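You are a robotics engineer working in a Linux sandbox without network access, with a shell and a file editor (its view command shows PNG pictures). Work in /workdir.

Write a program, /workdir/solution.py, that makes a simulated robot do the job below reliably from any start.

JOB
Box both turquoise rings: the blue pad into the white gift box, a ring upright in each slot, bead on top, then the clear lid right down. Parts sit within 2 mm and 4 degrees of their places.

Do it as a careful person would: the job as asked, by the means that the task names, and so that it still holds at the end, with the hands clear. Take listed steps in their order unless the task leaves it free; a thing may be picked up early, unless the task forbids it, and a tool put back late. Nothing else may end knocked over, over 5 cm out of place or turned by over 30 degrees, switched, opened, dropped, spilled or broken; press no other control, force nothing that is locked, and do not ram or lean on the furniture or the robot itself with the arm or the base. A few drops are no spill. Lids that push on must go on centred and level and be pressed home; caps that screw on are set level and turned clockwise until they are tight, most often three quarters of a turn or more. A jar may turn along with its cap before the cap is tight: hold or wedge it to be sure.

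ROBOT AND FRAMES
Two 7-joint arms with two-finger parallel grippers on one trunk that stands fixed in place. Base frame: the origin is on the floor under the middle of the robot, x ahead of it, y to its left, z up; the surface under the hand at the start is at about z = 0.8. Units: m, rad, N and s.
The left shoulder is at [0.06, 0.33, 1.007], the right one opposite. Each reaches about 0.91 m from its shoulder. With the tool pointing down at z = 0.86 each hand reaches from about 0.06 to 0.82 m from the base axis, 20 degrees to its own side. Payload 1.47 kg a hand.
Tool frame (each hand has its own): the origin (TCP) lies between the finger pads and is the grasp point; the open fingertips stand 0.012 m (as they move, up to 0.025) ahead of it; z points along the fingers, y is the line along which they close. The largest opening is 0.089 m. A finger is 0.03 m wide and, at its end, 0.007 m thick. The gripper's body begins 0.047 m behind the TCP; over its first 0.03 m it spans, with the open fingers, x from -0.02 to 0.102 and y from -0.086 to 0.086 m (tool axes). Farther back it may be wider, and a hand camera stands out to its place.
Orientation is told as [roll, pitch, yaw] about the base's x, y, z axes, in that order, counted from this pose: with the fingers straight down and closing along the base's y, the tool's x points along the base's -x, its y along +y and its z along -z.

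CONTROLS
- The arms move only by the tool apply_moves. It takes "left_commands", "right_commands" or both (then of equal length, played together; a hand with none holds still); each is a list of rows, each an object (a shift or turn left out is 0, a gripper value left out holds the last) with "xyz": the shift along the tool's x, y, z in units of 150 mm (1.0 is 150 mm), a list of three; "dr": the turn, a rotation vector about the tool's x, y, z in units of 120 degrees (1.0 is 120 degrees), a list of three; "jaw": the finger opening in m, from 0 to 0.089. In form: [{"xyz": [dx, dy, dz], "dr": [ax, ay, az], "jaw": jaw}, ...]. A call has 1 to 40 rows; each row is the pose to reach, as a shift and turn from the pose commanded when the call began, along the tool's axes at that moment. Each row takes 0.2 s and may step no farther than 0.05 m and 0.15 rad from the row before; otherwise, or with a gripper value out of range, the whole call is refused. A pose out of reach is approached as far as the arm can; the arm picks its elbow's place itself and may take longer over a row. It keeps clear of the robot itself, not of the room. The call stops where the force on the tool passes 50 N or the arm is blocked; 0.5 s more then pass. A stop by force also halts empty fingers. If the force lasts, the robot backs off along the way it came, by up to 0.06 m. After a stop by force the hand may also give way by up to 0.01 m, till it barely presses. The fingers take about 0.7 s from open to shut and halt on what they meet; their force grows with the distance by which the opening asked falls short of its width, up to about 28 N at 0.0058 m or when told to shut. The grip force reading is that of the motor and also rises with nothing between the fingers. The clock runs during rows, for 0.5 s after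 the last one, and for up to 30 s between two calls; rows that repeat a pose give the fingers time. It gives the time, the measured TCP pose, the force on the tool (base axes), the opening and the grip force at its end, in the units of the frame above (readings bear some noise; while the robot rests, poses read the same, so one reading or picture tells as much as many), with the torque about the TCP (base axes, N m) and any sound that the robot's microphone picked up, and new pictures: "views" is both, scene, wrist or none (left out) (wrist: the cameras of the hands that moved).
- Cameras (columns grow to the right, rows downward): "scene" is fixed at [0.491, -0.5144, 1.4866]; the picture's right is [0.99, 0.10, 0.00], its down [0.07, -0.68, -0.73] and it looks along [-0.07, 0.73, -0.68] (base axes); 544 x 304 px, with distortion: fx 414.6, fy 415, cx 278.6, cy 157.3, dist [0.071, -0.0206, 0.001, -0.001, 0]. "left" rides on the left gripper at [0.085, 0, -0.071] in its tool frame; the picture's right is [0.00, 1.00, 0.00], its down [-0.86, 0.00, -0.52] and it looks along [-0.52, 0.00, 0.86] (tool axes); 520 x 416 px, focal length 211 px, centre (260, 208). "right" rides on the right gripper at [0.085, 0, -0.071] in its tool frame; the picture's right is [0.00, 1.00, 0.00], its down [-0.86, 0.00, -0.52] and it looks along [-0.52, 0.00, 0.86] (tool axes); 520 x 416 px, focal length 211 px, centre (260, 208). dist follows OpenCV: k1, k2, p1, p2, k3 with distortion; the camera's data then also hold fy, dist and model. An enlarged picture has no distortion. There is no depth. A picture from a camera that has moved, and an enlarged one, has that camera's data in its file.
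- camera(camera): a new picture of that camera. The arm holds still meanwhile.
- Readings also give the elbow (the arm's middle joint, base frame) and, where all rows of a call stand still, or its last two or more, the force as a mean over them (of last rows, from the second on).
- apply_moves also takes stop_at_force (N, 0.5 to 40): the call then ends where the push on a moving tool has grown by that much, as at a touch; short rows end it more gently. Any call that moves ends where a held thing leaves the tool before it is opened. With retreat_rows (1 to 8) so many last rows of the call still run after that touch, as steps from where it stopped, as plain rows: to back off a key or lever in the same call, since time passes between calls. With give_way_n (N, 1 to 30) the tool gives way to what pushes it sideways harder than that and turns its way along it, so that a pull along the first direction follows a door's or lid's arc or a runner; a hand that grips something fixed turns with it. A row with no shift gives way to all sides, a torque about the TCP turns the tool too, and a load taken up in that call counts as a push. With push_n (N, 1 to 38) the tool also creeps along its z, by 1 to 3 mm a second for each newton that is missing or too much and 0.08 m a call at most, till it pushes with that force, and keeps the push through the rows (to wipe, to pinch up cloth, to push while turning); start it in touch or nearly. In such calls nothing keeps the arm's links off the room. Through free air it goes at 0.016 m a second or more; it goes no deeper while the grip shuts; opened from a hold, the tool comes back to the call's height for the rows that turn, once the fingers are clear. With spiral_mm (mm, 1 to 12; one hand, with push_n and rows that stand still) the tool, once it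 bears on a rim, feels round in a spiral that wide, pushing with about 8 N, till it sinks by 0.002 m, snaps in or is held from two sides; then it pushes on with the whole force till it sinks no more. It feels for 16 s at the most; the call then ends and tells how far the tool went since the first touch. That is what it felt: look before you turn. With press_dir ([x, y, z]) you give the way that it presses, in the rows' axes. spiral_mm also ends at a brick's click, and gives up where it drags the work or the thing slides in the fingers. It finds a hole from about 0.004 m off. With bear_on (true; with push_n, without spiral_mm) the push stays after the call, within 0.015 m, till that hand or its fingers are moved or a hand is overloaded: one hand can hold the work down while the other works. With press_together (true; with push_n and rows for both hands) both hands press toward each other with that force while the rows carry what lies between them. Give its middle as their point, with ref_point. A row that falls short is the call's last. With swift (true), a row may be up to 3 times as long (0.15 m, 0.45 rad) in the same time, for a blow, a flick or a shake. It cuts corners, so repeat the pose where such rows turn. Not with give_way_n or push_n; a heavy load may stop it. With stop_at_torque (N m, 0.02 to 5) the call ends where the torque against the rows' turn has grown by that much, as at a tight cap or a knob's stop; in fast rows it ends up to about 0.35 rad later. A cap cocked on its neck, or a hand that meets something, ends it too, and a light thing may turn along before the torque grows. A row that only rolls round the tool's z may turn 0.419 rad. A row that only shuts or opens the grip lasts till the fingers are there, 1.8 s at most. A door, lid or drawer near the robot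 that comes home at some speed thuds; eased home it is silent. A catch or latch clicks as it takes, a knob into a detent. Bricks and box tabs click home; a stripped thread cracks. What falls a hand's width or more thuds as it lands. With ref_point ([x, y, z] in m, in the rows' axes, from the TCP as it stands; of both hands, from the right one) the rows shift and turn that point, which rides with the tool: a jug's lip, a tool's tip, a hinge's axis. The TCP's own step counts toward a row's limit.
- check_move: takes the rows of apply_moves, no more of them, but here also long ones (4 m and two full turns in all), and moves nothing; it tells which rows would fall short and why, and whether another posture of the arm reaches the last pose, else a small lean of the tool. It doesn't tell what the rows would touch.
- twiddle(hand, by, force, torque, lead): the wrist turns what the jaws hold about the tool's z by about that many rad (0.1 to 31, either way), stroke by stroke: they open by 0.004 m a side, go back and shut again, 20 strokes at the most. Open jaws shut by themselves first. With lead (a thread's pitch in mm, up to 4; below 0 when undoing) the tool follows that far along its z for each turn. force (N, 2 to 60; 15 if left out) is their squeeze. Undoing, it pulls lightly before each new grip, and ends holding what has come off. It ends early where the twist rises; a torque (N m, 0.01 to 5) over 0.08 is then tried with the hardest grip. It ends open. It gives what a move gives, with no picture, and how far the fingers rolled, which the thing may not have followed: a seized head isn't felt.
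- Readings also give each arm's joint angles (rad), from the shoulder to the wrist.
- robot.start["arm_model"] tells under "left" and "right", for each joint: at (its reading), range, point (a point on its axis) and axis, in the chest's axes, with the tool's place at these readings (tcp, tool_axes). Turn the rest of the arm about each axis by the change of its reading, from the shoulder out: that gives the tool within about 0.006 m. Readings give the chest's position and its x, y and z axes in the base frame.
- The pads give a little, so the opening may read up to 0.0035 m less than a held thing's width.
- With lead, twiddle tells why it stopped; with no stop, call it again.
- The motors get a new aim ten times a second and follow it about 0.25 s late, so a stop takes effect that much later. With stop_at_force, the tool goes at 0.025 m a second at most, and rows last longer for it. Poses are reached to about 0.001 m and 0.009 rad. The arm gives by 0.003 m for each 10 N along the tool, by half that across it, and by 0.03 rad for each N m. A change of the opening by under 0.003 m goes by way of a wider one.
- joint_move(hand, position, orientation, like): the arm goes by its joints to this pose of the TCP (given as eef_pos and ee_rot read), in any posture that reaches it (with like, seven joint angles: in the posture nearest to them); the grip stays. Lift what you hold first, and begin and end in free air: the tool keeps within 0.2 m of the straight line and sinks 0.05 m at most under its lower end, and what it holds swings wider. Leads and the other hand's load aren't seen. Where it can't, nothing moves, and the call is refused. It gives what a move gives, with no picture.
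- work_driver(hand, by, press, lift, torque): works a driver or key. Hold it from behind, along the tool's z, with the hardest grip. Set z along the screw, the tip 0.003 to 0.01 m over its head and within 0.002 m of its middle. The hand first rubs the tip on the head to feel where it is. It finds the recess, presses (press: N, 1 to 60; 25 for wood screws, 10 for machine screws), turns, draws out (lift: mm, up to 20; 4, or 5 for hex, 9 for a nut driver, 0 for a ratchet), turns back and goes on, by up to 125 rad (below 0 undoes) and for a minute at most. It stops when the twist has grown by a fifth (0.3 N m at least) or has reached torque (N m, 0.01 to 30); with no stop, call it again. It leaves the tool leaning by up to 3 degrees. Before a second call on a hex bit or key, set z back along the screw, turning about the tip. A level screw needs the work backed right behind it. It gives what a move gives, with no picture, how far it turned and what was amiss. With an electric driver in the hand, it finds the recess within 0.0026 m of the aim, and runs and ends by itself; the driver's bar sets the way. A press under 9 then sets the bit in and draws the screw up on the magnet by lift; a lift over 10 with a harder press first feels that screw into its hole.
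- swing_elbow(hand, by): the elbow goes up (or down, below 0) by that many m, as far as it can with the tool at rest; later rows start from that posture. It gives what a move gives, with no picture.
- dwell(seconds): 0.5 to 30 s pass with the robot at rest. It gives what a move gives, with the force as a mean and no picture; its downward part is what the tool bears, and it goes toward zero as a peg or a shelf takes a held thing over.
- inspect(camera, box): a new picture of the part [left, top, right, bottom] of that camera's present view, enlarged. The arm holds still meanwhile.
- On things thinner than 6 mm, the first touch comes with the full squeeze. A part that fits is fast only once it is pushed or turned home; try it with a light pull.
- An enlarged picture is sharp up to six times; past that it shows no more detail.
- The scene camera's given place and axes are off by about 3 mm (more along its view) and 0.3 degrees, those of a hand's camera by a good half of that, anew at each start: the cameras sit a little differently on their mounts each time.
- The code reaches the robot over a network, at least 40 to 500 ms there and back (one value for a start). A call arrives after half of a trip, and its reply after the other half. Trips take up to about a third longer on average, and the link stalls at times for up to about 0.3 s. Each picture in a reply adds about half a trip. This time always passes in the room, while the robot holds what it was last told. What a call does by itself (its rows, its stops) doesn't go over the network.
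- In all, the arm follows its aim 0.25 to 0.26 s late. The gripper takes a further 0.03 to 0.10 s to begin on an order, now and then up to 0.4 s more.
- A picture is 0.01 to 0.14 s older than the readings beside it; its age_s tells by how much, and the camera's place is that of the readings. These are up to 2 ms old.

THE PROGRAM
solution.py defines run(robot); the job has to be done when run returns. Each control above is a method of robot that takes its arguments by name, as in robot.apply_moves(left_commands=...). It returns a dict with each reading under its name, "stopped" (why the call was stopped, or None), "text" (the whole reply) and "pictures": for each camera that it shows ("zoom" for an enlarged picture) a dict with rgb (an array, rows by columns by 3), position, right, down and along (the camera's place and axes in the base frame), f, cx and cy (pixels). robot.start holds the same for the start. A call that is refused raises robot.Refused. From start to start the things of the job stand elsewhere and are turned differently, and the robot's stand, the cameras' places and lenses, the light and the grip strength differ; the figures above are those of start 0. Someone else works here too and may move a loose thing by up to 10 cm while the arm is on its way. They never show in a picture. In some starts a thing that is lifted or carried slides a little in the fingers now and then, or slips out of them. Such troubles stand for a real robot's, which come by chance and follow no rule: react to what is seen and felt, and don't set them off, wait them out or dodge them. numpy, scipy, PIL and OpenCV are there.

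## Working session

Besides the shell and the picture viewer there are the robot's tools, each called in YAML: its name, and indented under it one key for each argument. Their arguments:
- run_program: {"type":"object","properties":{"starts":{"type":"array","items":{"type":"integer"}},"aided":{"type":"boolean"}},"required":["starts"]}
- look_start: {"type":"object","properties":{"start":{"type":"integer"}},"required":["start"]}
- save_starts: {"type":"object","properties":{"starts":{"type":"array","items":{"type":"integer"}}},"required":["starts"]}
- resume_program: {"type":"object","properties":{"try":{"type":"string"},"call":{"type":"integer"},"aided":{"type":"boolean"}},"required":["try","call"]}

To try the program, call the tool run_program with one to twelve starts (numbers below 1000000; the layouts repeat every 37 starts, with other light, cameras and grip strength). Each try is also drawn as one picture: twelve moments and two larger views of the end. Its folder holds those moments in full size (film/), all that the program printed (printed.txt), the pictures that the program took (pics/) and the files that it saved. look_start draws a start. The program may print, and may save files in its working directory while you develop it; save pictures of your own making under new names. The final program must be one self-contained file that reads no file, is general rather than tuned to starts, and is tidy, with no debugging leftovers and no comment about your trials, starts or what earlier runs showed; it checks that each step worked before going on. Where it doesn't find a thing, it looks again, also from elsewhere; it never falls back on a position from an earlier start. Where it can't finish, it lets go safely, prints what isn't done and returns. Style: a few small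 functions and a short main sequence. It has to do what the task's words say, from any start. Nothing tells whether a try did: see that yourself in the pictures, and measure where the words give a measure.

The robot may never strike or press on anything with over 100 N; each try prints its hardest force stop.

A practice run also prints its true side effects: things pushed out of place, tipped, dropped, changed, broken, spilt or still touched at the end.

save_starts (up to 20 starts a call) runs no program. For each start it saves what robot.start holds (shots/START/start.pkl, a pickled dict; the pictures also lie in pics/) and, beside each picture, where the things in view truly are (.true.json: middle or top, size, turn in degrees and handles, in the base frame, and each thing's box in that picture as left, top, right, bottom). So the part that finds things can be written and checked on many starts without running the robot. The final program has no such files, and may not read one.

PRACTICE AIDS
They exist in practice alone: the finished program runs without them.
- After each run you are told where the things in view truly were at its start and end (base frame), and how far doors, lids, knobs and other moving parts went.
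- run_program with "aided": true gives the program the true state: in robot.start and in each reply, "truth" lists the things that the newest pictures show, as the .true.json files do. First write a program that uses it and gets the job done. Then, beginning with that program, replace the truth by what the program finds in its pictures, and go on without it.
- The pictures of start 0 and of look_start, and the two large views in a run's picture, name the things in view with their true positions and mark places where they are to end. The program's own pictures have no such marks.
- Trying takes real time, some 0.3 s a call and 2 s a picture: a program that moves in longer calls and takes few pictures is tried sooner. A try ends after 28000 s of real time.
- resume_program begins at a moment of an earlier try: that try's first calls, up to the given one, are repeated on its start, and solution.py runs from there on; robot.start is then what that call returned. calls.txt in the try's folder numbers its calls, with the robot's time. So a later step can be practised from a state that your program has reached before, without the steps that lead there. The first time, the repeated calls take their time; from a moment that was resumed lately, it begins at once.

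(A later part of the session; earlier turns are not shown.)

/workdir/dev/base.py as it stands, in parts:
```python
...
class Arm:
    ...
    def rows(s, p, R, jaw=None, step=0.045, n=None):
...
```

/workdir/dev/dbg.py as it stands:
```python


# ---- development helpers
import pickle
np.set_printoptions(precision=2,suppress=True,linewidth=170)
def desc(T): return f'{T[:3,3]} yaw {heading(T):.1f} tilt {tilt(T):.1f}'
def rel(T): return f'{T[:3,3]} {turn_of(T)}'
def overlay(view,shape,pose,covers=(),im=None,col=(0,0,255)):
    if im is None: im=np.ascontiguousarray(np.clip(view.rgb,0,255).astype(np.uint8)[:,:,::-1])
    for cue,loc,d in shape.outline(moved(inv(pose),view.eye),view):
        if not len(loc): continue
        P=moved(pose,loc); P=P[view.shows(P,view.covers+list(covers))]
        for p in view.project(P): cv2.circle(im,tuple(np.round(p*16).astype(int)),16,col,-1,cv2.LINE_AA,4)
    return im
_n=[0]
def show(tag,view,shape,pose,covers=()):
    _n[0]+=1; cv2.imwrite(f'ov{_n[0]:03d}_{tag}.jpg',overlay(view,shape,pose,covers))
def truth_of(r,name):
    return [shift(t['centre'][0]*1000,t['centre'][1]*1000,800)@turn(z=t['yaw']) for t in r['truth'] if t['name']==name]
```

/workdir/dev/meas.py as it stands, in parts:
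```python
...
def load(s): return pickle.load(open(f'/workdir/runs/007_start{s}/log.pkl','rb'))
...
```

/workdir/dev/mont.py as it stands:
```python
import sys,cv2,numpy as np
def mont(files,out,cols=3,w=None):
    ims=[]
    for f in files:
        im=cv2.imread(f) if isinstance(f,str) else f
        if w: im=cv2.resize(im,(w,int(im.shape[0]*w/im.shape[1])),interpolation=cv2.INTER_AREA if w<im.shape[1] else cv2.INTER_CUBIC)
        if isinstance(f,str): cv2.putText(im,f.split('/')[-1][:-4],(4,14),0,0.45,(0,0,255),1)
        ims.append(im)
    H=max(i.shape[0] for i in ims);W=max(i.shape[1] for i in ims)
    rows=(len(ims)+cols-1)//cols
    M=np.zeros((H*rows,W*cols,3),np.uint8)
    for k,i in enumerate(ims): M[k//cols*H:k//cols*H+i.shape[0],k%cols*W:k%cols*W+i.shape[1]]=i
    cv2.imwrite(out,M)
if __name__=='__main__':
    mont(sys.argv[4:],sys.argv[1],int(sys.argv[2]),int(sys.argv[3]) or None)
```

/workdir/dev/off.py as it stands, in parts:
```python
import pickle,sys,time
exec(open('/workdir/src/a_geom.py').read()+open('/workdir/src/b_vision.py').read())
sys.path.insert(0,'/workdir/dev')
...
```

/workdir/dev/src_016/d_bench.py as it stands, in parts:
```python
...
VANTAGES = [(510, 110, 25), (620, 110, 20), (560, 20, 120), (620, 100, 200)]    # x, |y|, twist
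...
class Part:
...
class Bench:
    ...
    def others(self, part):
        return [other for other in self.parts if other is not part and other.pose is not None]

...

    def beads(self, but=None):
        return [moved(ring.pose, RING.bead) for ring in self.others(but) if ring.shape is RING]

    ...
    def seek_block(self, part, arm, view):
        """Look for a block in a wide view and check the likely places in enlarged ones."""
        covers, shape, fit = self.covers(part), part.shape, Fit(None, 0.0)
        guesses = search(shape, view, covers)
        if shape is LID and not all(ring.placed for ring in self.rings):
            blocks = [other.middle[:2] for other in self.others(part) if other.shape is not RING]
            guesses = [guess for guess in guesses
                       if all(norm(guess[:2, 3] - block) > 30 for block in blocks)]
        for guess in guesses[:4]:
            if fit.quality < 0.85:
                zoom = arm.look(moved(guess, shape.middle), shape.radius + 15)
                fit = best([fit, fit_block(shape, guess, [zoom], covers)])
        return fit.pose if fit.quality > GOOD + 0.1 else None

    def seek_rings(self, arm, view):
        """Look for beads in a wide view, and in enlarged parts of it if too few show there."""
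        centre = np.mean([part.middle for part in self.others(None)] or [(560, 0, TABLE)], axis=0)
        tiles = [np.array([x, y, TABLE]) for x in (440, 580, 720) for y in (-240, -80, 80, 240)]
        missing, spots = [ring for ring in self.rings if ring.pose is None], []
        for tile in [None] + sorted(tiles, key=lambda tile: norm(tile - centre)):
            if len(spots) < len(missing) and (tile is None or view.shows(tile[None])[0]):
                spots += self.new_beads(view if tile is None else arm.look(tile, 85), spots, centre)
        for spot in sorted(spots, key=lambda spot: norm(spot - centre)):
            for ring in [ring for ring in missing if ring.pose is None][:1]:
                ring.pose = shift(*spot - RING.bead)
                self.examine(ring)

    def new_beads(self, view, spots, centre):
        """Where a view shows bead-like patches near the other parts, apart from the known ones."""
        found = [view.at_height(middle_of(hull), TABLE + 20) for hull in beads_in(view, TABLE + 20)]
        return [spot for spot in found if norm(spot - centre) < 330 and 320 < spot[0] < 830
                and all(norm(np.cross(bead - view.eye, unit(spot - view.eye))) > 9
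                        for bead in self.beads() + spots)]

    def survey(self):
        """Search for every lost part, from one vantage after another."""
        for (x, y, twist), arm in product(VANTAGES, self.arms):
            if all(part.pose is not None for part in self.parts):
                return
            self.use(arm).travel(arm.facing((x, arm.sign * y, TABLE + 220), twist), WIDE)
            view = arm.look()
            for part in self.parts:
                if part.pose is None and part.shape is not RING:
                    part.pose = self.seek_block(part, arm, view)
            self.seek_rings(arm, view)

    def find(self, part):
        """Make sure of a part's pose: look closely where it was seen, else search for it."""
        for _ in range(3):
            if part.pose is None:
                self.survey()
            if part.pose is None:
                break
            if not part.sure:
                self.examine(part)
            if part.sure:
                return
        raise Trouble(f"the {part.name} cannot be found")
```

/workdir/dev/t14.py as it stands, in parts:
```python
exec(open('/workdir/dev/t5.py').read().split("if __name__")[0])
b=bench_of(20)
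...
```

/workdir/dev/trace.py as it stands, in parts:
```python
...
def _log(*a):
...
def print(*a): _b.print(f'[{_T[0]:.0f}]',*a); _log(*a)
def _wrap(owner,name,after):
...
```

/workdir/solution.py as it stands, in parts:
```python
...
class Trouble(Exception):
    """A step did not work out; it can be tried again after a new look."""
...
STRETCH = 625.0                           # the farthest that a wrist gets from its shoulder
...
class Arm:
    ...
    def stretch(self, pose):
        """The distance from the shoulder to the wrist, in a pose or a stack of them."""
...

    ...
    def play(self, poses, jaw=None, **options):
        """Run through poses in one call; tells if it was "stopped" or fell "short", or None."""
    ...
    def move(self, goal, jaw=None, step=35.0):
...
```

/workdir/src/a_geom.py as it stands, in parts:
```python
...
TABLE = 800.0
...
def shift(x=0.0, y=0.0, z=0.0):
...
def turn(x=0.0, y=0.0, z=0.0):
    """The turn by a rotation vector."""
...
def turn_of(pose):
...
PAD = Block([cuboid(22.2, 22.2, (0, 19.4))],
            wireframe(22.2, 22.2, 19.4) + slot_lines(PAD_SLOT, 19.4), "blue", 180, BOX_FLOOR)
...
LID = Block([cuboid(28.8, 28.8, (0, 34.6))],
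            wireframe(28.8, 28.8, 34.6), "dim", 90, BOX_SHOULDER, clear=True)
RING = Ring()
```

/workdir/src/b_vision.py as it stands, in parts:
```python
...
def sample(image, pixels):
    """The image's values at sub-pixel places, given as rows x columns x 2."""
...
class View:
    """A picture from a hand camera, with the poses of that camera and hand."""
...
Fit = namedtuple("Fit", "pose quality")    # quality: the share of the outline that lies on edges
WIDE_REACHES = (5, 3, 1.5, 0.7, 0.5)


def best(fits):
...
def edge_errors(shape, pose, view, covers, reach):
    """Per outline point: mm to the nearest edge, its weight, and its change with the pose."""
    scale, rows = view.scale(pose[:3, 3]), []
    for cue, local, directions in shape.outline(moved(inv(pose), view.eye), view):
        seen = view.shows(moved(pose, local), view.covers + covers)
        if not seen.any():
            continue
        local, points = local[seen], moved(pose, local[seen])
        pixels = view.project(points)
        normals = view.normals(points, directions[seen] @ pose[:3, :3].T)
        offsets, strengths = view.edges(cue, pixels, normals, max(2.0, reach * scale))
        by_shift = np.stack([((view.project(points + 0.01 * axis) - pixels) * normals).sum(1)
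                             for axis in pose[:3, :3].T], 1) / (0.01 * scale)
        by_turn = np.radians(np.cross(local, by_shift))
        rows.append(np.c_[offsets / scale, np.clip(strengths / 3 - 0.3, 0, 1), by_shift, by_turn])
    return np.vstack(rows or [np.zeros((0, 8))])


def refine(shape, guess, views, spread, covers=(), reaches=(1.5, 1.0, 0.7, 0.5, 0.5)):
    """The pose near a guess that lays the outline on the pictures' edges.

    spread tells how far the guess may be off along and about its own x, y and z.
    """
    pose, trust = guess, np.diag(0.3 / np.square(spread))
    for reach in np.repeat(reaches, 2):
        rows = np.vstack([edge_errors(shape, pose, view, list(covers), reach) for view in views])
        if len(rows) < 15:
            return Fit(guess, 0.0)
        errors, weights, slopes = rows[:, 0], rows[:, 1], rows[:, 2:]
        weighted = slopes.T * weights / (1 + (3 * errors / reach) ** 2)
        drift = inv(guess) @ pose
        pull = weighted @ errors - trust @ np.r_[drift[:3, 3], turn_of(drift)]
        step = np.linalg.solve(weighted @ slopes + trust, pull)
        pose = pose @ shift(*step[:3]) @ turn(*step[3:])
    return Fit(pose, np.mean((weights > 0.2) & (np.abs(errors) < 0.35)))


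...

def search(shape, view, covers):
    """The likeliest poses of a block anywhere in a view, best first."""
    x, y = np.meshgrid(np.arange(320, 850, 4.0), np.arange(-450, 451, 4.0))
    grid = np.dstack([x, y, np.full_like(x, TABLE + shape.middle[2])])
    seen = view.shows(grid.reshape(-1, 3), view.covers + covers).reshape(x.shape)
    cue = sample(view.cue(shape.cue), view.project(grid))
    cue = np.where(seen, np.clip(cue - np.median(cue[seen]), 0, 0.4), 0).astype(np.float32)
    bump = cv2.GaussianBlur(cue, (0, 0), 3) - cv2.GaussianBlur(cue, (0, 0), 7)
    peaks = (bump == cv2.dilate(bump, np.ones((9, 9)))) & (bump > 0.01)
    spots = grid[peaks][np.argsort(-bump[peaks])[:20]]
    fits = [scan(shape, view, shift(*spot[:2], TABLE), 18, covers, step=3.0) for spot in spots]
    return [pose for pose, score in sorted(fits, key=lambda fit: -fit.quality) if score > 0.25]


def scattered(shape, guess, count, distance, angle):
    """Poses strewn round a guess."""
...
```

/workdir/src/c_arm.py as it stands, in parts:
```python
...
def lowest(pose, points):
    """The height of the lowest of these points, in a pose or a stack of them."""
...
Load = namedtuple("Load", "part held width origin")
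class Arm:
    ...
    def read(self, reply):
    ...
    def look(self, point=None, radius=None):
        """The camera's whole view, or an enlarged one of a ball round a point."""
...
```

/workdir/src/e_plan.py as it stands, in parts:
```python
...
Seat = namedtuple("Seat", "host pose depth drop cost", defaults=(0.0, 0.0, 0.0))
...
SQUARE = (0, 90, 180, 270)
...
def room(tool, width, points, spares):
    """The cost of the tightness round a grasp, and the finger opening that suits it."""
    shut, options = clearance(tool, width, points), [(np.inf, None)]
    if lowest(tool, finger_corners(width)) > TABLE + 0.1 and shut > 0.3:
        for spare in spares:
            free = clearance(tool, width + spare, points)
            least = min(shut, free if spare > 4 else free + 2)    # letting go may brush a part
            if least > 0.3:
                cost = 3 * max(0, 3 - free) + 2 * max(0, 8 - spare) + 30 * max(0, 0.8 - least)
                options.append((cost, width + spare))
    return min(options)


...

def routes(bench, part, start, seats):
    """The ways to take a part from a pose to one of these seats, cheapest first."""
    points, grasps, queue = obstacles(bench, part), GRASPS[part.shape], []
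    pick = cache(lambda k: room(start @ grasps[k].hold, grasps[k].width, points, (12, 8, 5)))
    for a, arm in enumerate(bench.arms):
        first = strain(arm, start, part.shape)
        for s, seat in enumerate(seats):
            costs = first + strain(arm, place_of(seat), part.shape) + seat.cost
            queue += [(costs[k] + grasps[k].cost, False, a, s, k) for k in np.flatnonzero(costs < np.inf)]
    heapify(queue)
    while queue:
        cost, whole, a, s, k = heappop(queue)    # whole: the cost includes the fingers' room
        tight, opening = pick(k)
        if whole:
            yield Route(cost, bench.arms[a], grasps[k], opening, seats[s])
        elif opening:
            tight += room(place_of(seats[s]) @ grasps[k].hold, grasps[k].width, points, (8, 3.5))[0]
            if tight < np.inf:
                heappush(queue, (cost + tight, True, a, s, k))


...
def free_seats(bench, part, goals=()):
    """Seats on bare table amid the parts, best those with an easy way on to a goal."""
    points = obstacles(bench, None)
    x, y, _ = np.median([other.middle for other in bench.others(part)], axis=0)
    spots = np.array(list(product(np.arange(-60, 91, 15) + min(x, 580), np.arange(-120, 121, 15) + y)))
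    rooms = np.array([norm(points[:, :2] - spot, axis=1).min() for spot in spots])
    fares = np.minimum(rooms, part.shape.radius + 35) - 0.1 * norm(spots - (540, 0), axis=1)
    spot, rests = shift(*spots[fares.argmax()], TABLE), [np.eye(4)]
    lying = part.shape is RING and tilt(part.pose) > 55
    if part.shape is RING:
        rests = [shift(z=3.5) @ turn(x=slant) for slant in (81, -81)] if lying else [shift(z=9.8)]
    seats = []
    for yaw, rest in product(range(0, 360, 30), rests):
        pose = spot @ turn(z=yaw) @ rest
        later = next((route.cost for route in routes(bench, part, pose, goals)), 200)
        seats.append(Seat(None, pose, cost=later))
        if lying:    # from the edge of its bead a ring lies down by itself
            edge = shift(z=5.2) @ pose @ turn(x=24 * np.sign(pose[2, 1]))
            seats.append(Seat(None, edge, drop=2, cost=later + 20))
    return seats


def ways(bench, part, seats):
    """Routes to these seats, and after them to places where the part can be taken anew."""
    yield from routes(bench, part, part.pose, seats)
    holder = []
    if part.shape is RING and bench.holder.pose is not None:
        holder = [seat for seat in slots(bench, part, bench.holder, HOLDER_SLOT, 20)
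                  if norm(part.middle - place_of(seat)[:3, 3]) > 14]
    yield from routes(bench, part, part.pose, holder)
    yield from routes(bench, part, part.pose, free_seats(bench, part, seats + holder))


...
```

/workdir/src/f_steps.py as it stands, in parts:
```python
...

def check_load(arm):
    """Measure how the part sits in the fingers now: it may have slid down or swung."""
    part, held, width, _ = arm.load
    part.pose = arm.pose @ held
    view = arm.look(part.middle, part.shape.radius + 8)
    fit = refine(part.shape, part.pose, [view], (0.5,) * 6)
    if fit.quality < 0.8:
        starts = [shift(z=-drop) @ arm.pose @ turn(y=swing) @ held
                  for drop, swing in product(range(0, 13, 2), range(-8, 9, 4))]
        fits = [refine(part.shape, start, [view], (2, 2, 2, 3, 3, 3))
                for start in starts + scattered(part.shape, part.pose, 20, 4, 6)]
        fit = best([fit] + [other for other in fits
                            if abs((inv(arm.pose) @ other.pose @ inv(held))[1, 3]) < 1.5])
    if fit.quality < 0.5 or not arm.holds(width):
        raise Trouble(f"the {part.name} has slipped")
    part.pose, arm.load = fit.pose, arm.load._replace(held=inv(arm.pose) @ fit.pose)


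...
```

```bash
cd /workdir && sed -n '/\[446\] ROUTE/,/\[765\]/p' runs/021_start55/trace.txt | cut -c1-150 | sed 's/  */ /g'; echo; sed -n '/\[195\] ROUTE/,/\[341\] ROUTE/p' runs/021_start44/trace.txt | cut -c1-150 | sed 's/  */ /g'
```

```text
[446] ROUTE first ring left to pad cost 25.9 w 11 gc 0.0 open 19 ['(tw126 ln14 st567)', '(tw35 ln14 st589)'] 1.1s
[458] feel [-0.18 0.05 -0.27] F [ 0.1 -0.5 0. ] 
[460] feel [-0.28 0.55 -0.17] F [ 0.5 0.3 -0.1] 
[461] settle [ 0.22 -0.05 -0.37] 0.22
[463] took first ring 10.8
[470] in hand [-0.15 0.04 -0.25] [-0.12 -0.05 -0.18] q 0.84 open 10.8
[470] fit pad [706.79 41.19 804.43] yaw 11.0 tilt 0.3 q 0.92 1 0.1s
[474] feel [0.09 0.73 0.07] F [-0.4 -0.4 0.2] 
[480] settle [-0.41 0.03 -0.03] 0.08
[484] feel [0.59 0.03 2.97] F [ 0.2 -1. 1.4] stop
[497] fit pad [707.41 41.96 804.1 ] yaw 10.8 tilt 0.2 q 0.91 2 1.6s
[497] fit ring [705.96 52.08 822.56] yaw 10.7 tilt 0.0 [705.96 52.08 835.36] q 0.86 1.8s
[497] SEATED second ring [ 0.48 -0.24 0.17] [-0. 0. -0.1]
[510] fit pad [707.39 41.4 804.31] yaw 10.7 tilt 0.6 q 0.9 2 1.6s
[510] fit ring [709.09 31.63 822.74] yaw 8.1 tilt 0.0 [709.09 31.63 835.54] q 0.89 1.7s
[510] SEATED first ring [-0.15 0.53 0.13] [-0. -0. -2.59]
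[526] fit lid [396.37 338.51 799.12] yaw 0.1 tilt 2.0 q 0.4 2 4.4s
[536] fit lid [396.59 352.41 808.32] yaw 0.1 tilt 10.6 q 0.32 2 3.8s
[552] fit lid [395.96 359.53 804.75] yaw 13.2 tilt 21.2 q 0.2 2 4.2s
[561] fit lid [397.01 365.29 811.92] yaw -0.6 tilt 0.9 q 0.38 2 4.2s
[580] fit lid [343.62 -81.29 812.06] yaw 0.0 tilt 0.9 q 0.6 1 0.9s
[580] fit lid [767.61 428.9 812.08] yaw 53.9 tilt 0.3 q 0.3 1 0.6s
[580] fit lid [514.24 179.14 800.45] yaw -2.5 tilt 0.5 q 0.33 1 1.3s
[580] fit lid [396.86 128.45 812.29] yaw 0.0 tilt 1.1 q 0.65 1 0.9s
[596] fit lid [686.03 50.01 801.23] yaw 10.6 tilt 1.3 q 0.56 1 1.3s
[596] fit lid [784.79 457.71 811.86] yaw 44.6 tilt 1.0 q 0.44 1 1.4s
[596] fit lid [505.14 -13.57 801.41] yaw 90.4 tilt 1.0 q 0.44 1 1.1s
[596] fit lid [396.87 358.33 800.97] yaw -0.0 tilt 2.4 q 0.86 1 1.1s
[614] fit lid [396.14 362.74 803.51] yaw 0.0 tilt 2.9 q 0.36 2 4.1s
[624] fit lid [395.8 354.86 796.15] yaw 0.0 tilt 8.4 q 0.39 2 4.3s
[634] fit lid [395.18 353.85 795.65] yaw 3.1 tilt 11.3 q 0.29 2 4.1s
[643] fit lid [396.49 356. 800.14] yaw 0.0 tilt 0.7 q 0.36 2 4.0s
[664] fit lid [343.74 -83.65 812.81] yaw -0.1 tilt 0.1 q 0.55 1 1.0s
[664] fit lid [512.97 167.34 812.64] yaw -2.7 tilt 0.7 q 0.37 1 1.1s
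[664] fit lid [761.46 419.32 812.09] yaw 54.6 tilt 0.4 q 0.29 1 0.7s
[664] fit lid [395.94 124.71 812.35] yaw 0.1 tilt 0.5 q 0.63 1 1.0s
[681] fit lid [686.41 49.81 800.04] yaw 9.7 tilt 0.9 q 0.47 1 1.2s
[681] fit lid [782.56 457.47 812.02] yaw 44.9 tilt 1.2 q 0.42 1 1.2s
[681] fit lid [ 626.09 -161.08 799.76] yaw 78.9 tilt 0.1 q 0.99 1 0.7s
[702] fit lid [ 625.89 -161.98 799.36] yaw 78.9 tilt 0.3 q 0.6 2 3.9s
[712] fit lid [ 625.76 -161.78 799.24] yaw 79.2 tilt 0.3 q 0.52 2 3.8s
[722] fit lid [ 625.63 -161.59 799.26] yaw 79.1 tilt 0.4 q 0.76 2 1.5s
[722] unreachable right ['(tw117 ln19 st567)', '(tw19 ln20 st594)']
[722] unreachable right ['(tw117 ln23 st576)', '(tw19 ln23 st579)']
[722] ROUTE lid right to box cost 11.3 w 58 gc 0.0 open 66 ['(tw117 ln20 st485)', '(tw199 ln20 st594)'] 0.1s
[734] fit lid [ 625.97 -161.7 799.23] yaw 79.0 tilt 0.5 q 0.73 1 1.3s
[740] feel [-0.89 -1.09 -0.26] F [-0.1 -0.1 0.7] 
[742] feel [-0.79 -0.29 -0.66] F [ 1. -0.7 0.1] 
[743] settle [-0.69 -0.29 -0.56] 0.17
[745] took lid 58.1
[752] in hand [-0.23 -0.12 0.16] [-0.2 0.98 0.18] q 0.67 open 58.1
[752] fit box [707.46 41.19 800.3 ] yaw 10.8 tilt 0.0 q 0.81 1 0.7s
[759] feel [ 0.12 -0.52 -0.29] F [-0.2 -0.1 -0.7] 
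[762] settle [-0.08 -0.32 -0.19] 0.07
[765] feel [ 0.62 -0.12 1.31] F [0.3 0.4 1.3] 

[195] ROUTE second ring left to pad cost 17.5 w 11 gc 0.0 open 19 ['(tw173 ln0 st428)', '(tw105 ln0 st543)'] 1.4s
[212] feel [-0.51 -0.17 0.5 ] F [-0.8 0.5 -0.4] 
[214] feel [-0.51 0.33 0.3 ] F [ 0.3 0.1 -0.5] 
[222] settle [0.09 0.23 0.2 ] 0.46
[224] took second ring 11.4
[231] in hand [-0.01 0.2 -0.01] [ 0.23 -0.02 -0.04] q 0.9 open 11.4
[231] fit pad [611.15 43.6 804.29] yaw 77.9 tilt 0.2 q 0.95 1 0.1s
[236] feel [-0.45 0.18 -0.69] F [ 0.4 -0.8 1.6] 
[246] settle [0.15 0.48 0.31] 0.31
[250] feel [-0.25 -0.12 2.11] F [0.8 1.1 0.9] stop
[264] fit pad [612.6 43.19 804.21] yaw 78.1 tilt 0.4 q 0.95 2 0.8s
[264] fit ring [622.64 41.74 822.76] yaw 79.2 tilt 0.0 [622.65 41.74 835.56] q 0.87 1.8s
[264] SEATED first ring [0.65 0.32 0.25] [ 0.03 -0.01 1.09]
[277] fit pad [612.52 43.25 803.92] yaw 78.0 tilt 0.1 q 0.95 2 0.1s
[277] fit ring [602.4 45.21 822.46] yaw 77.6 tilt 0.0 [602.41 45.21 835.26] q 0.99 1.7s
[277] SEATED second ring [-0.18 -0.15 0.24] [ 0.04 -0.02 -0.47]
[298] fit lid [ 578.54 -175.72 799.71] yaw 49.8 tilt 0.2 q 0.23 2 4.5s
[309] fit lid [ 578.53 -180.27 799.64] yaw 50.0 tilt 0.9 q 0.24 2 4.6s
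[324] fit lid [605.83 37.42 799.35] yaw -11.1 tilt 0.9 q 0.54 1 1.4s
[324] fit lid [350.07 124.92 812.02] yaw -0.2 tilt 0.6 q 0.56 1 0.7s
[324] fit lid [ 622.91 -212.86 800.07] yaw 49.8 tilt 0.4 q 0.97 1 0.6s
[341] fit lid [ 623.09 -213.24 799.66] yaw 49.9 tilt 0.2 q 0.92 2 0.1s
[341] ROUTE lid right to box cost 2.7 w 58 gc 0.0 open 66 ['(tw141 ln3 st491)', '(tw136 ln3 st584)'] 0.0s
```

```bash
cd /workdir && grep -n 'fit lid' runs/021_start55/trace.txt | head -6 | cut -c1-120; ls runs/021_start55 | grep lid | tr '\n' ' '; f=$(ls runs/021_start55/ov*lid.jpg | tail -6); python3 dev/mont.py view/a.png 4 400 $(ls runs/021_start55/ov*lid.jpg | tail -14 | head -1) $(ls runs/021_start55/ov*lid.jpg | tail -17 | head -1) $f
```

```text
8:[17]   fit lid [343.03 -83.28 812.88] yaw -0.3 tilt 2.1 q 0.54 1 0.7s
9:[17]   fit lid [708.74  42.04 799.65] yaw 9.7 tilt 2.5 q 0.56 1 0.7s
10:[17]   fit lid [770.48 432.97 812.04] yaw 54.5 tilt 0.0 q 0.43 1 0.5s
11:[17]   fit lid [514.1  179.26 800.3 ] yaw -2.7 tilt 0.9 q 0.29 1 1.2s
16:[74]   fit lid [783.76 457.74 811.74] yaw 44.1 tilt 0.7 q 0.38 1 1.4s
17:[74]   fit lid [396.22 350.75 812.31] yaw 0.0 tilt 2.0 q 0.85 1 1.1s
ov007_lid.jpg ov008_lid.jpg ov009_lid.jpg ov010_lid.jpg ov016_lid.jpg ov017_lid.jpg ov061_lid.jpg ov062_lid.jpg ov063_lid.jpg ov064_lid.jpg ov065_lid.jpg ov066_lid.jpg ov067_lid.jpg ov068_lid.jpg ov069_lid.jpg ov070_lid.jpg ov071_lid.jpg ov072_lid.jpg ov073_lid.jpg ov074_lid.jpg ov075_lid.jpg ov076_lid.jpg ov077_lid.jpg ov078_lid.jpg ov079_lid.jpg ov080_lid.jpg ov081_lid.jpg ov082_lid.jpg ov083_lid.jpg ov084_lid.jpg ov085_lid.jpg ov086_lid.jpg ov087_lid.jpg ov091_lid.jpg ov092_lid.jpg 
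```

View /workdir/view/a.png

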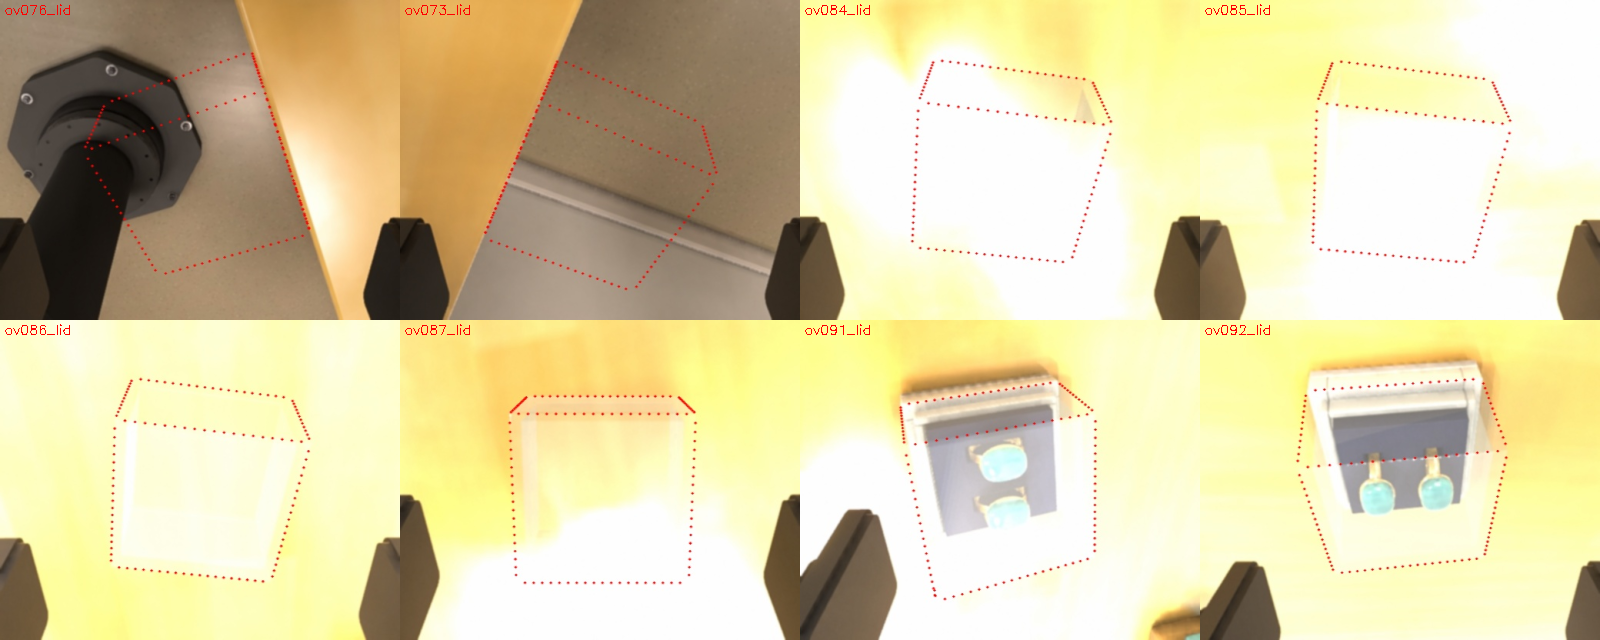

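```bash
cd /workdir && python3 - <<'E'
def sub(f,a,b):
    s=open(f).read(); assert s.count(a)==1,(f,a,s.count(a)); open(f,'w').write(s.replace(a,b))
V='src/b_vision.py'
sub(V,'''    """Per outline point: mm to the nearest edge, its weight, and its change with the pose."""
''','''    """Per outline point: mm to the nearest edge, its weight, glare, and slopes by the pose."""
''')
sub(V,'''        rows.append(np.c_[offsets / scale, np.clip(strengths / 3 - 0.3, 0, 1), by_shift, by_turn])
    return np.vstack(rows or [np.zeros((0, 8))])
''','''        weights = np.clip(strengths / 3 - 0.3, 0, 1)
        glare = (sample(view.rgb, pixels[None])[0].min(1) > 248) & (weights <= 0.2)
        rows.append(np.c_[offsets / scale, weights, glare, by_shift, by_turn])
    return np.vstack(rows or [np.zeros((0, 9))])
''')
sub(V,'''        errors, weights, slopes = rows[:, 0], rows[:, 1], rows[:, 2:]
''','''        (errors, weights, glare), slopes = rows[:, :3].T, rows[:, 3:]
''')
sub(V,'''    return Fit(pose, np.mean((weights > 0.2) & (np.abs(errors) < 0.35)))
''','''    on_edge = (weights > 0.2) & (np.abs(errors) < 0.35)
    return Fit(pose, np.average(on_edge, weights=1 - 0.6 * glare))
''')
sub(V,'''def search(shape, view, covers):
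    """The likeliest poses of a block anywhere in a view, best first."""
''','''def search(shape, view, covers, centre):
    """The likeliest poses of a block in the part of a view round a centre, best first."""
''')
sub(V,'''& (bump > 0.01)
''','''& (bump > 0.01)
    peaks &= norm(grid - centre, axis=2) < SPREAD
''')
sub(V,'''WIDE_REACHES = (5, 3, 1.5, 0.7, 0.5)
''','''WIDE_REACHES = (5, 3, 1.5, 0.7, 0.5)
SPREAD = 350.0    # how far from the others a part may lie
''')
B='src/d_bench.py'
sub(B,'''    def beads(self, but=None):''','''    def centre(self):
        return np.mean([part.middle for part in self.others(None)] + [(560, 0, TABLE)], axis=0)

    def beads(self, but=None):''')
sub(B,'search(shape, view, covers)','search(shape, view, covers, self.centre())')
sub(B,'guesses[:4]','guesses[:6]')
sub(B,'''        centre = np.mean([part.middle for part in self.others(None)] or [(560, 0, TABLE)], axis=0)
''','''        centre = self.centre()
''')
sub(B,'arm.look(tile, 85), spots, centre)','arm.look(tile, 85), spots)')
sub(B,'def new_beads(self, view, spots, centre):','def new_beads(self, view, spots):')
sub(B,'''norm(spot - centre) < 330 and 320 < spot[0] < 830''','''norm(spot - self.centre()) < SPREAD and 320 < spot[0] < 830''')
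sub(B,'''    def survey(self):
        """Search for every lost part, from one vantage after another."""
        for (x, y, twist), arm in product(VANTAGES, self.arms):
''','''    def survey(self, first=0):
        """Search for every lost part, from one vantage after another."""
        for (x, y, twist), arm in product(VANTAGES[first:] + VANTAGES[:first], self.arms):
''')
sub(B,'''        for _ in range(3):
            if part.pose is None:
                self.survey()
''','''        for vantage in (0, 0, 1, 2):
            if part.pose is None:
                self.survey(vantage)
''')
P='src/e_plan.py'
sub(P,'''def routes(bench, part, start, seats):''','''def routes(bench, part, start, seats, spares=(12, 8, 5)):''')
sub(P,'points, (12, 8, 5)))','points, spares))')
sub(P,'''    # letting go may brush a part''','''    # barely open, it may brush a part''')
sub(P,'''            seats.append(Seat(None, edge, drop=2, cost=later + 20))
    return seats
''','''            seats.append(Seat(None, edge, drop=2, cost=later + 20))
    if part.shape is RING:    # as a last resort it is put down as it is, to fall as it may
        pose = shift(*-part.pose[:3, 3]) @ part.pose
        pose = shift(z=-lowest(pose, RING.skin)) @ pose
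        seats += [Seat(None, spot @ turn(z=yaw) @ pose, drop=1, cost=300) for yaw in SQUARE]
    return seats
''')
sub(P,'''    yield from routes(bench, part, part.pose, free_seats(bench, part, seats + holder))
''','''    table = free_seats(bench, part, seats + holder)
    yield from routes(bench, part, part.pose, table)
    yield from routes(bench, part, part.pose, seats + holder + table, spares=(3.5,))
''')
F='src/f_steps.py'
sub(F,'''        starts = [shift(z=-drop) @ arm.pose @ turn(y=swing) @ held
                  for drop, swing in product(range(0, 13, 2), range(-8, 9, 4))]
        fits = [refine(part.shape, start, [view], (2, 2, 2, 3, 3, 3))
                for start in starts + scattered(part.shape, part.pose, 20, 4, 6)]
        fit = best([fit] + [other for other in fits
                            if abs((inv(arm.pose) @ other.pose @ inv(held))[1, 3]) < 1.5])
''','''        spread = (1, 1, 1, *4 - 3 * abs(held[1, :3]))    # a swing is hard to see: expect little
        starts = [shift(z=-drop) @ arm.pose @ turn(x=x, z=z) @ held
                  for drop, x, z in product(range(0, 13, 2), (-6, 0, 6), (-6, 0, 6))]
        fits = [fit] + [refine(part.shape, start, [view], spread) for start in starts]
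        fit = max(fits, key=lambda fit: fit.quality - oddness(inv(arm.pose) @ fit.pose @ inv(held)))
''')
sub(F,'''def check_load(arm):''','''def oddness(slide):
    """How unlikely a movement of the load between the fingers is, as a loss of quality."""
    return abs(slide[:3, 3]) @ (0.02, 0.05, 0.005) + abs(turn_of(slide)) @ (0.005, 0.015, 0.005)


def check_load(arm):''')
E
python3 dev/t14.py | tail -1; python3 dev/t12.py; cat > dev/t15.py <<'E'
exec(open('/workdir/dev/ds.py').read().split("if __name__")[0])
exec(''.join(open(f'/workdir/src/{n}.py').read() for n in('c_arm','d_bench','e_plan','f_steps')))
class A: pass
for f in sorted(glob.glob('runs/*/held*.pkl')):
    name,pic,cam,tool,op,held=pickle.load(open(f,'rb')); v=View(pic,cam,tool,op); S=dict(ring=RING,pad=PAD,lid=LID)[name]
    a=A(); p=Part(name,S); a.pose=tool; a.load=Load(p,held,op,None); a.look=lambda *x:v; a.holds=lambda w:True
    t=time.time(); check_load(a); s=a.load.held@inv(held)
    print(f[5:],name,op,s[:3,3],turn_of(s),round(refine(S,p.pose,[v],(.01,)*6).quality,2),round(time.time()-t,1), (pic['rgb'].min(2)>248).mean().round(2))
E
python3 dev/t15.py; cat dev/t8.py
```

```text
sec>tab:rw11c33l13/40 sec>pad:lw11c22l10/10 lid>box:lw58c3l4/4
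381.5 [-0.62  0.17 -6.76] [0.14 0.36 0.03] 0.8823529411764706 1.785346508026123
392.5 [-0.65  0.14 -6.79] [0.09 0.39 0.04] 0.9663865546218487 1.660430908203125
403.5 [-0.57  0.13 -6.82] [0.09 0.34 0.04] 0.9831932773109243 1.7643201351165771
414.3 [-0.67  0.18 -6.67] [0.22 0.4  0.02] 0.9915966386554622 1.7608892917633057
021_start42/held491.pkl ring 25.6 [-0.38  0.02 -0.28] [ 0.06  0.01 -0.03] 0.56 3.4 0.0
021_start55/held127.pkl pad 44.4 [-0.5  -0.05  3.65] [-0.15  3.13 -0.12] 0.98 1.9 0.0
021_start55/held361.pkl ring 20.0 [0.   0.24 0.15] [ 0.67 -0.06  0.61] 0.78 3.3 0.0
021_start55/held752.pkl lid 58.1 [ 0.46 -0.03 -0.02] [-0.2  -0.86 -0.27] 0.75 1.9 0.27
021_start57/held237.pkl ring 11.2 [0.83 0.33 0.39] [ 0.   -0.31  2.5 ] 0.89 3.5 0.0
021_start61/held176.pkl pad 44.3 [-0.01 -0.41  5.19] [-1.57  0.9  -0.  ] 0.98 2.1 0.0
exec(open('/workdir/dev/t5.py').read().split("if __name__")[0])
b=bench_of(5); b.pad.pose=b.box.pose@shift(z=3.8); r=b.rings[1] if b.rings[1].pose[0,3]>500 else b.rings[0]
z=unit(np.array([511.17-513.9,-8.38+4.93,12.0])); x=np.array([np.cos(np.radians(175.2)),np.sin(np.radians(175.2)),0]); x[2]=-(x@z)/z[2]; x=unit(x)
r.pose=shift(513.9,-4.93,810.4); r.pose[:3,:3]=np.c_[x,np.cross(z,x),z]
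print(len(GRASPS[RING]),sim(b))
rng=np.random.default_rng(1); bad=0
for n in range(40):
    b=bench_of(int(rng.choice([0,1,3,10,19,25]))); b.pad.pose=b.box.pose@shift(z=3.8); r=b.rings[1]
    if n%2: b.rings[0].pose=place_of(seats_of(b,b.rings[0])[0])
    rest=[shift(z=3.5)@turn(x=81),shift(z=15.4)@turn(x=180)][n%4==3]; pts=obstacles(b,r)
    a=rng.uniform(0,360); yaw=rng.uniform(0,360); g=rng.uniform(0,8)
    for d in np.arange(30,70,.5):
        r.pose=b.box.pose@turn(z=a)@shift(d,0,-.3)@turn(z=yaw)@rest
        loc=moved(inv(b.box.pose),moved(r.pose,np.vstack([RING.band(30)[0]*1.06,corners(RING.solids[1])])))
        if abs(loc[:,:2]).max(1).min()>29.1+g: break
    try: ro=choose(b,r,seats_of(b,r)); print('w%.0f'%ro.grasp.width,end=' ',flush=True)
    except Trouble: print('FAIL(%s g%.0f yaw%.0f)'%('flip' if n%4==3 else 'lie',g,(a+yaw)%90),end=' ',flush=True)
```

```bash
cd /workdir && sed -i 's/if fit.quality < 0.5 or not arm.holds(width)/if fit.quality < 0.4 or not arm.holds(width)/' src/f_steps.py && cat build.sh && cat > dev/sab.py <<'E'


# ---- practice: let parts fall on purpose, to exercise the recovery
_todo=dict(SAB); _rng=[None]; _cl2=check_load; _seat=[None]
_wrap(G,'choose',lambda r,dt,*a:_seat.__setitem__(0,r.seat))
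def check_load(arm):
    part=arm.load.part; kind=NAMES[part.shape]
    if _rng[0] is None: _rng[0]=np.random.default_rng(int(abs(arm.robot.start['left_eef_pos'][0])*1e6)+SEED)
    if _todo.get(kind,0)>0 and _seat[0].host is not None and _seat[0].host.name in('box','pad'):
        _todo[kind]-=1; r=_rng[0]; d=r.uniform(*dict(ring=(3,40),pad=(3,50),lid=(3,60))[kind]); a=r.uniform(0,6.28)
        g=shift(d*np.cos(a),d*np.sin(a),0)@arm.aim
        if arm.stretch(g)>STRETCH-10: g=shift(-d*np.cos(a),-d*np.sin(a),0)@arm.aim
        arm.move(g@turn(z=r.uniform(-12,12)))
        p=arm.pose@arm.load.held; arm.play([arm.aim]*4,arm.opening+12); arm.play([arm.aim]*3,arm.load.width-12)
        t=arm.robot.camera(camera='scene').get('truth',[])
        _log('STOP sabotage',kind,round(d),p[:3,3],[(x['name'][:9],x['centre'],x.get('yaw'),x.get('tilt')) for x in t if x['name'] in('turquoise ring','slotted pad','clear lid','gift box') and norm(np.array(x['centre'][:2])*1000-p[:2,3])<110])
        raise Trouble(f'sabotage {kind} {_todo[kind]}')
    _cl2(arm)
E
cat > build.sh <<'E'
#!/bin/sh
cd /workdir
if [ "$1" = final ]; then cat src/*.py > solution.py
elif [ "$1" = sab ]; then (cat src/*.py dev/dbg.py dev/trace.py | sed 's/for _ in range(24):/for _ in range(50):/'; echo "SAB=dict($2); SEED=${3:-0}"; cat dev/sab.py) > solution.py
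else cat src/*.py dev/dbg.py dev/trace.py > solution.py; fi
python3 -m py_compile solution.py && wc -l solution.py
E
./build.sh sab "pad=2,lid=3"
```

```text
#!/bin/sh
cd /workdir
cat src/*.py > solution.py
[ "$1" = final ] || cat dev/dbg.py dev/trace.py $1 >> solution.py
python3 -c "import solution" && wc -l solution.py
1412 solution.py
```

run_program:
  starts: [3,10,15,19]
  aided: true

```text
start 3: the program ran to its end; ended at 3370 s after 2112 calls; force stops 0; side effects: none; picture: runs/022_start3/film.png
truly, at the start (base frame, m): gift box middle [0.567, -0.106, 0.809], turned 166.0 degrees; slotted pad middle [0.57, 0.019, 0.81], turned 88.0 degrees; turquoise ring middle [0.432, -0.249, 0.813], turned 167.0 degrees; turquoise ring middle [0.505, -0.146, 0.813], turned 138.0 degrees; clear lid middle [0.52, -0.257, 0.817], turned -95.0 degrees; ring holder middle [0.47, -0.067, 0.809], turned -90.0 degrees; drying cloth middle [0.551, 0.203, 0.801]; side nippers middle [0.476, -0.444, 0.806], turned 92.0 degrees; buffing block middle [0.796, -0.164, 0.824]; side nippers handle middle [0.514, -0.449, 0.806], turned to 25.0 degrees (shut 25.0, open 0.0)
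truly, at the end (base frame, m): gift box middle [0.567, -0.106, 0.809], turned 166.0 degrees; slotted pad middle [0.557, -0.105, 0.829], turned 63.0 degrees; turquoise ring middle [0.432, -0.249, 0.813], turned 167.0 degrees; turquoise ring middle [0.505, -0.146, 0.813], turned 138.0 degrees; clear lid middle [0.52, -0.257, 0.817], turned -95.0 degrees; side nippers middle [0.476, -0.444, 0.806], turned 92.0 degrees; side nippers handle middle [0.514, -0.449, 0.806], turned to 25.0 degrees (shut 25.0, open 0.0); drying cloth middle [0.551, 0.203, 0.801]; ring holder middle [0.47, -0.067, 0.809], turned -90.0 degrees; round-nose pliers handle middle [0.674, -0.45, 0.806], turned to 18.3 degrees (shut 18.0, open 0.0); round-nose pliers middle [0.704, -0.424, 0.805], turned -32.0 degrees
truly, parts that move: side nippers handle turns from 25 (shut) to 0 (open) degrees: 25 at the start, 25 to 25 on the way, 25 at the end; round-nose pliers handle turns from 18 (shut) to 0 (open) degrees: 18.3 at the start, 18.3 to 18.3 on the way, 18.3 at the end
[175] Trouble: sabotage pad 1
[542] Trouble: the right hand did not get where it was sent
[1020] Trouble: the pad cannot be found
[1397] Trouble: the right hand did not get where it was sent
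[1770] Trouble: the box cannot be found
[2239] Trouble: the box cannot be found
[2428] Trouble: the box cannot be found
[2766] Trouble: the right hand did not get where it was sent
[3351] Trouble: the box cannot be found
[3370] Not in place: pad, second ring, first ring, lid

start 10: the program ran to its end; ended at 1282 s after 720 calls; force stops 0; side effects: none; picture: runs/022_start10/film.png
truly, at the start (base frame, m): gift box middle [0.648, -0.158, 0.809], turned -95.0 degrees; slotted pad middle [0.513, 0.037, 0.81], turned 98.0 degrees; turquoise ring middle [0.548, -0.241, 0.813], turned 98.0 degrees; turquoise ring middle [0.608, -0.009, 0.813], turned 132.0 degrees; clear lid middle [0.478, -0.243, 0.817], turned -34.0 degrees; side nippers middle [0.476, -0.444, 0.806], turned 92.0 degrees; ring holder middle [0.47, -0.067, 0.809], turned -90.0 degrees; side nippers handle middle [0.514, -0.449, 0.806], turned to 25.0 degrees (shut 25.0, open 0.0); drying cloth middle [0.551, 0.203, 0.801]; lamp shade middle [0.617, -0.543, 1.149], turned to 0.0 degrees (shut -40.0, open 40.0); round-nose pliers handle middle [0.674, -0.45, 0.806], turned to 18.3 degrees (shut 18.0, open 0.0)
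truly, at the end (base frame, m): gift box middle [0.709, -0.148, 0.809], turned -98.0 degrees; slotted pad middle [0.715, -0.155, 0.829], turned 159.0 degrees; turquoise ring middle [0.548, -0.241, 0.813], turned 98.0 degrees; turquoise ring middle [0.608, -0.009, 0.813], turned 132.0 degrees; clear lid middle [0.478, -0.243, 0.817], turned -34.0 degrees; side nippers middle [0.476, -0.444, 0.806], turned 92.0 degrees; side nippers handle middle [0.514, -0.449, 0.806], turned to 25.0 degrees (shut 25.0, open 0.0); drying cloth middle [0.551, 0.203, 0.801]; ring holder middle [0.47, -0.067, 0.809], turned -90.0 degrees; lamp shade middle [0.617, -0.543, 1.149], turned to 0.0 degrees (shut -40.0, open 40.0); round-nose pliers handle middle [0.674, -0.45, 0.806], turned to 18.3 degrees (shut 18.0, open 0.0); round-nose pliers middle [0.704, -0.424, 0.805], turned -32.0 degrees
truly, parts that move: side nippers handle turns from 25 (shut) to 0 (open) degrees: 25 at the start, 25 to 25 on the way, 25 at the end; lamp shade turns from -40 (shut) to 40 (open) degrees: 0 at the start, 0 to 0 on the way, 0 at the end; round-nose pliers handle turns from 18 (shut) to 0 (open) degrees: 18.3 at the start, 18.3 to 18.3 on the way, 18.3 at the end
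[199] Trouble: sabotage pad 1
[637] Trouble: the pad is not where it was
[678] Trouble: the right hand did not get where it was sent
[757] Trouble: the fingers did not close on the pad
[1045] Trouble: the pad is not where it was
[1085] Trouble: the right hand did not get where it was sent
[1135] Trouble: the right hand did not get where it was sent
[1213] Trouble: the pad is not where it was
[1267] Trouble: the pad is not where it was
[1282] Not in place: pad, second ring, first ring, lid

start 15: the program ran to its end; ended at 246 s after 167 calls; force stops 0; side effects: none; picture: runs/022_start15/film.png
truly, at the start (base frame, m): gift box middle [0.542, 0.032, 0.809], turned -88.0 degrees; slotted pad middle [0.45, 0.03, 0.81], turned 156.0 degrees; turquoise ring middle [0.449, -0.135, 0.813], turned 67.0 degrees; turquoise ring middle [0.673, -0.124, 0.813], turned 66.0 degrees; clear lid middle [0.671, -0.211, 0.817], turned -168.0 degrees; ring holder middle [0.47, -0.067, 0.809], turned -90.0 degrees; drying cloth middle [0.551, 0.203, 0.801]; side nippers middle [0.476, -0.444, 0.806], turned 92.0 degrees; side nippers handle middle [0.514, -0.449, 0.806], turned to 25.0 degrees (shut 25.0, open 0.0); lamp shade middle [0.617, -0.543, 1.149], turned to 0.0 degrees (shut -40.0, open 40.0); round-nose pliers middle [0.704, -0.424, 0.805], turned -32.0 degrees
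truly, at the end (base frame, m): gift box middle [0.542, 0.031, 0.809], turned -88.0 degrees; slotted pad middle [0.533, 0.075, 0.819], turned 92.0 degrees; turquoise ring middle [0.449, -0.135, 0.813], turned 67.0 degrees; turquoise ring middle [0.673, -0.124, 0.813], turned 66.0 degrees; clear lid middle [0.671, -0.211, 0.817], turned -168.0 degrees; side nippers middle [0.476, -0.444, 0.806], turned 92.0 degrees; side nippers handle middle [0.514, -0.449, 0.806], turned to 25.0 degrees (shut 25.0, open 0.0); drying cloth middle [0.551, 0.203, 0.801]; ring holder middle [0.47, -0.067, 0.809], turned -90.0 degrees; lamp shade middle [0.617, -0.543, 1.149], turned to 0.0 degrees (shut -40.0, open 40.0); round-nose pliers handle middle [0.674, -0.45, 0.806], turned to 18.3 degrees (shut 18.0, open 0.0); round-nose pliers middle [0.704, -0.424, 0.805], turned -32.0 degrees
truly, parts that move: side nippers handle turns from 25 (shut) to 0 (open) degrees: 25 at the start, 25 to 25 on the way, 25 at the end; lamp shade turns from -40 (shut) to 40 (open) degrees: 0 at the start, 0 to 0 on the way, 0 at the end; round-nose pliers handle turns from 18 (shut) to 0 (open) degrees: 18.3 at the start, 18.3 to 18.3 on the way, 18.3 at the end
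[135] Trouble: sabotage pad 1
[173] Trouble: no way to take hold of the pad
[195] Trouble: no way to take hold of the pad
[214] Trouble: no way to take hold of the pad
[236] Trouble: no way to take hold of the pad
[246] Not in place: pad, second ring, first ring, lid

start 19: the program ran to its end; ended at 1464 s after 925 calls; force stops 0; side effects: none; picture: runs/022_start19/film.png
truly, at the start (base frame, m): gift box middle [0.66, -0.107, 0.809], turned 44.0 degrees; slotted pad middle [0.571, 0.051, 0.81], turned 135.0 degrees; turquoise ring middle [0.501, -0.237, 0.813], turned 115.0 degrees; turquoise ring middle [0.528, -0.081, 0.813], turned -141.0 degrees; clear lid middle [0.481, -0.155, 0.817], turned 62.0 degrees; ring holder middle [0.47, -0.067, 0.809], turned -90.0 degrees; drying cloth middle [0.551, 0.203, 0.801]; side nippers middle [0.476, -0.444, 0.806], turned 92.0 degrees; lamp shade middle [0.617, -0.543, 1.149], turned to 0.0 degrees (shut -40.0, open 40.0); side nippers handle middle [0.514, -0.449, 0.806], turned to 25.0 degrees (shut 25.0, open 0.0)
truly, at the end (base frame, m): gift box middle [0.66, -0.107, 0.809], turned 44.0 degrees; slotted pad middle [0.663, -0.122, 0.829], turned 136.0 degrees; turquoise ring middle [0.501, -0.237, 0.813], turned 115.0 degrees; turquoise ring middle [0.528, -0.081, 0.813], turned -141.0 degrees; clear lid middle [0.481, -0.155, 0.817], turned 62.0 degrees; side nippers middle [0.476, -0.444, 0.806], turned 92.0 degrees; side nippers handle middle [0.514, -0.449, 0.806], turned to 25.0 degrees (shut 25.0, open 0.0); drying cloth middle [0.551, 0.203, 0.801]; ring holder middle [0.47, -0.067, 0.809], turned -90.0 degrees; round-nose pliers handle middle [0.674, -0.45,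 0.806], turned to 18.3 degrees (shut 18.0, open 0.0); round-nose pliers middle [0.704, -0.424, 0.805], turned -32.0 degrees
truly, parts that move: lamp shade turns from -40 (shut) to 40 (open) degrees: 0 at the start, 0 to 0 on the way, 0 at the end; side nippers handle turns from 25 (shut) to 0 (open) degrees: 25 at the start, 25 to 25 on the way, 25 at the end; round-nose pliers handle turns from 18 (shut) to 0 (open) degrees: 18.3 at the start, 18.3 to 18.3 on the way, 18.3 at the end
[116] Trouble: sabotage pad 1
[442] Trouble: the right hand did not get where it was sent
[769] Trouble: the right hand did not get where it was sent
[1087] Trouble: the right hand did not get where it was sent
[1419] Trouble: the pad is not where it was
[1454] Trouble: the right hand did not get where it was sent
[1464] Not in place: pad, first ring, second ring, lid
```

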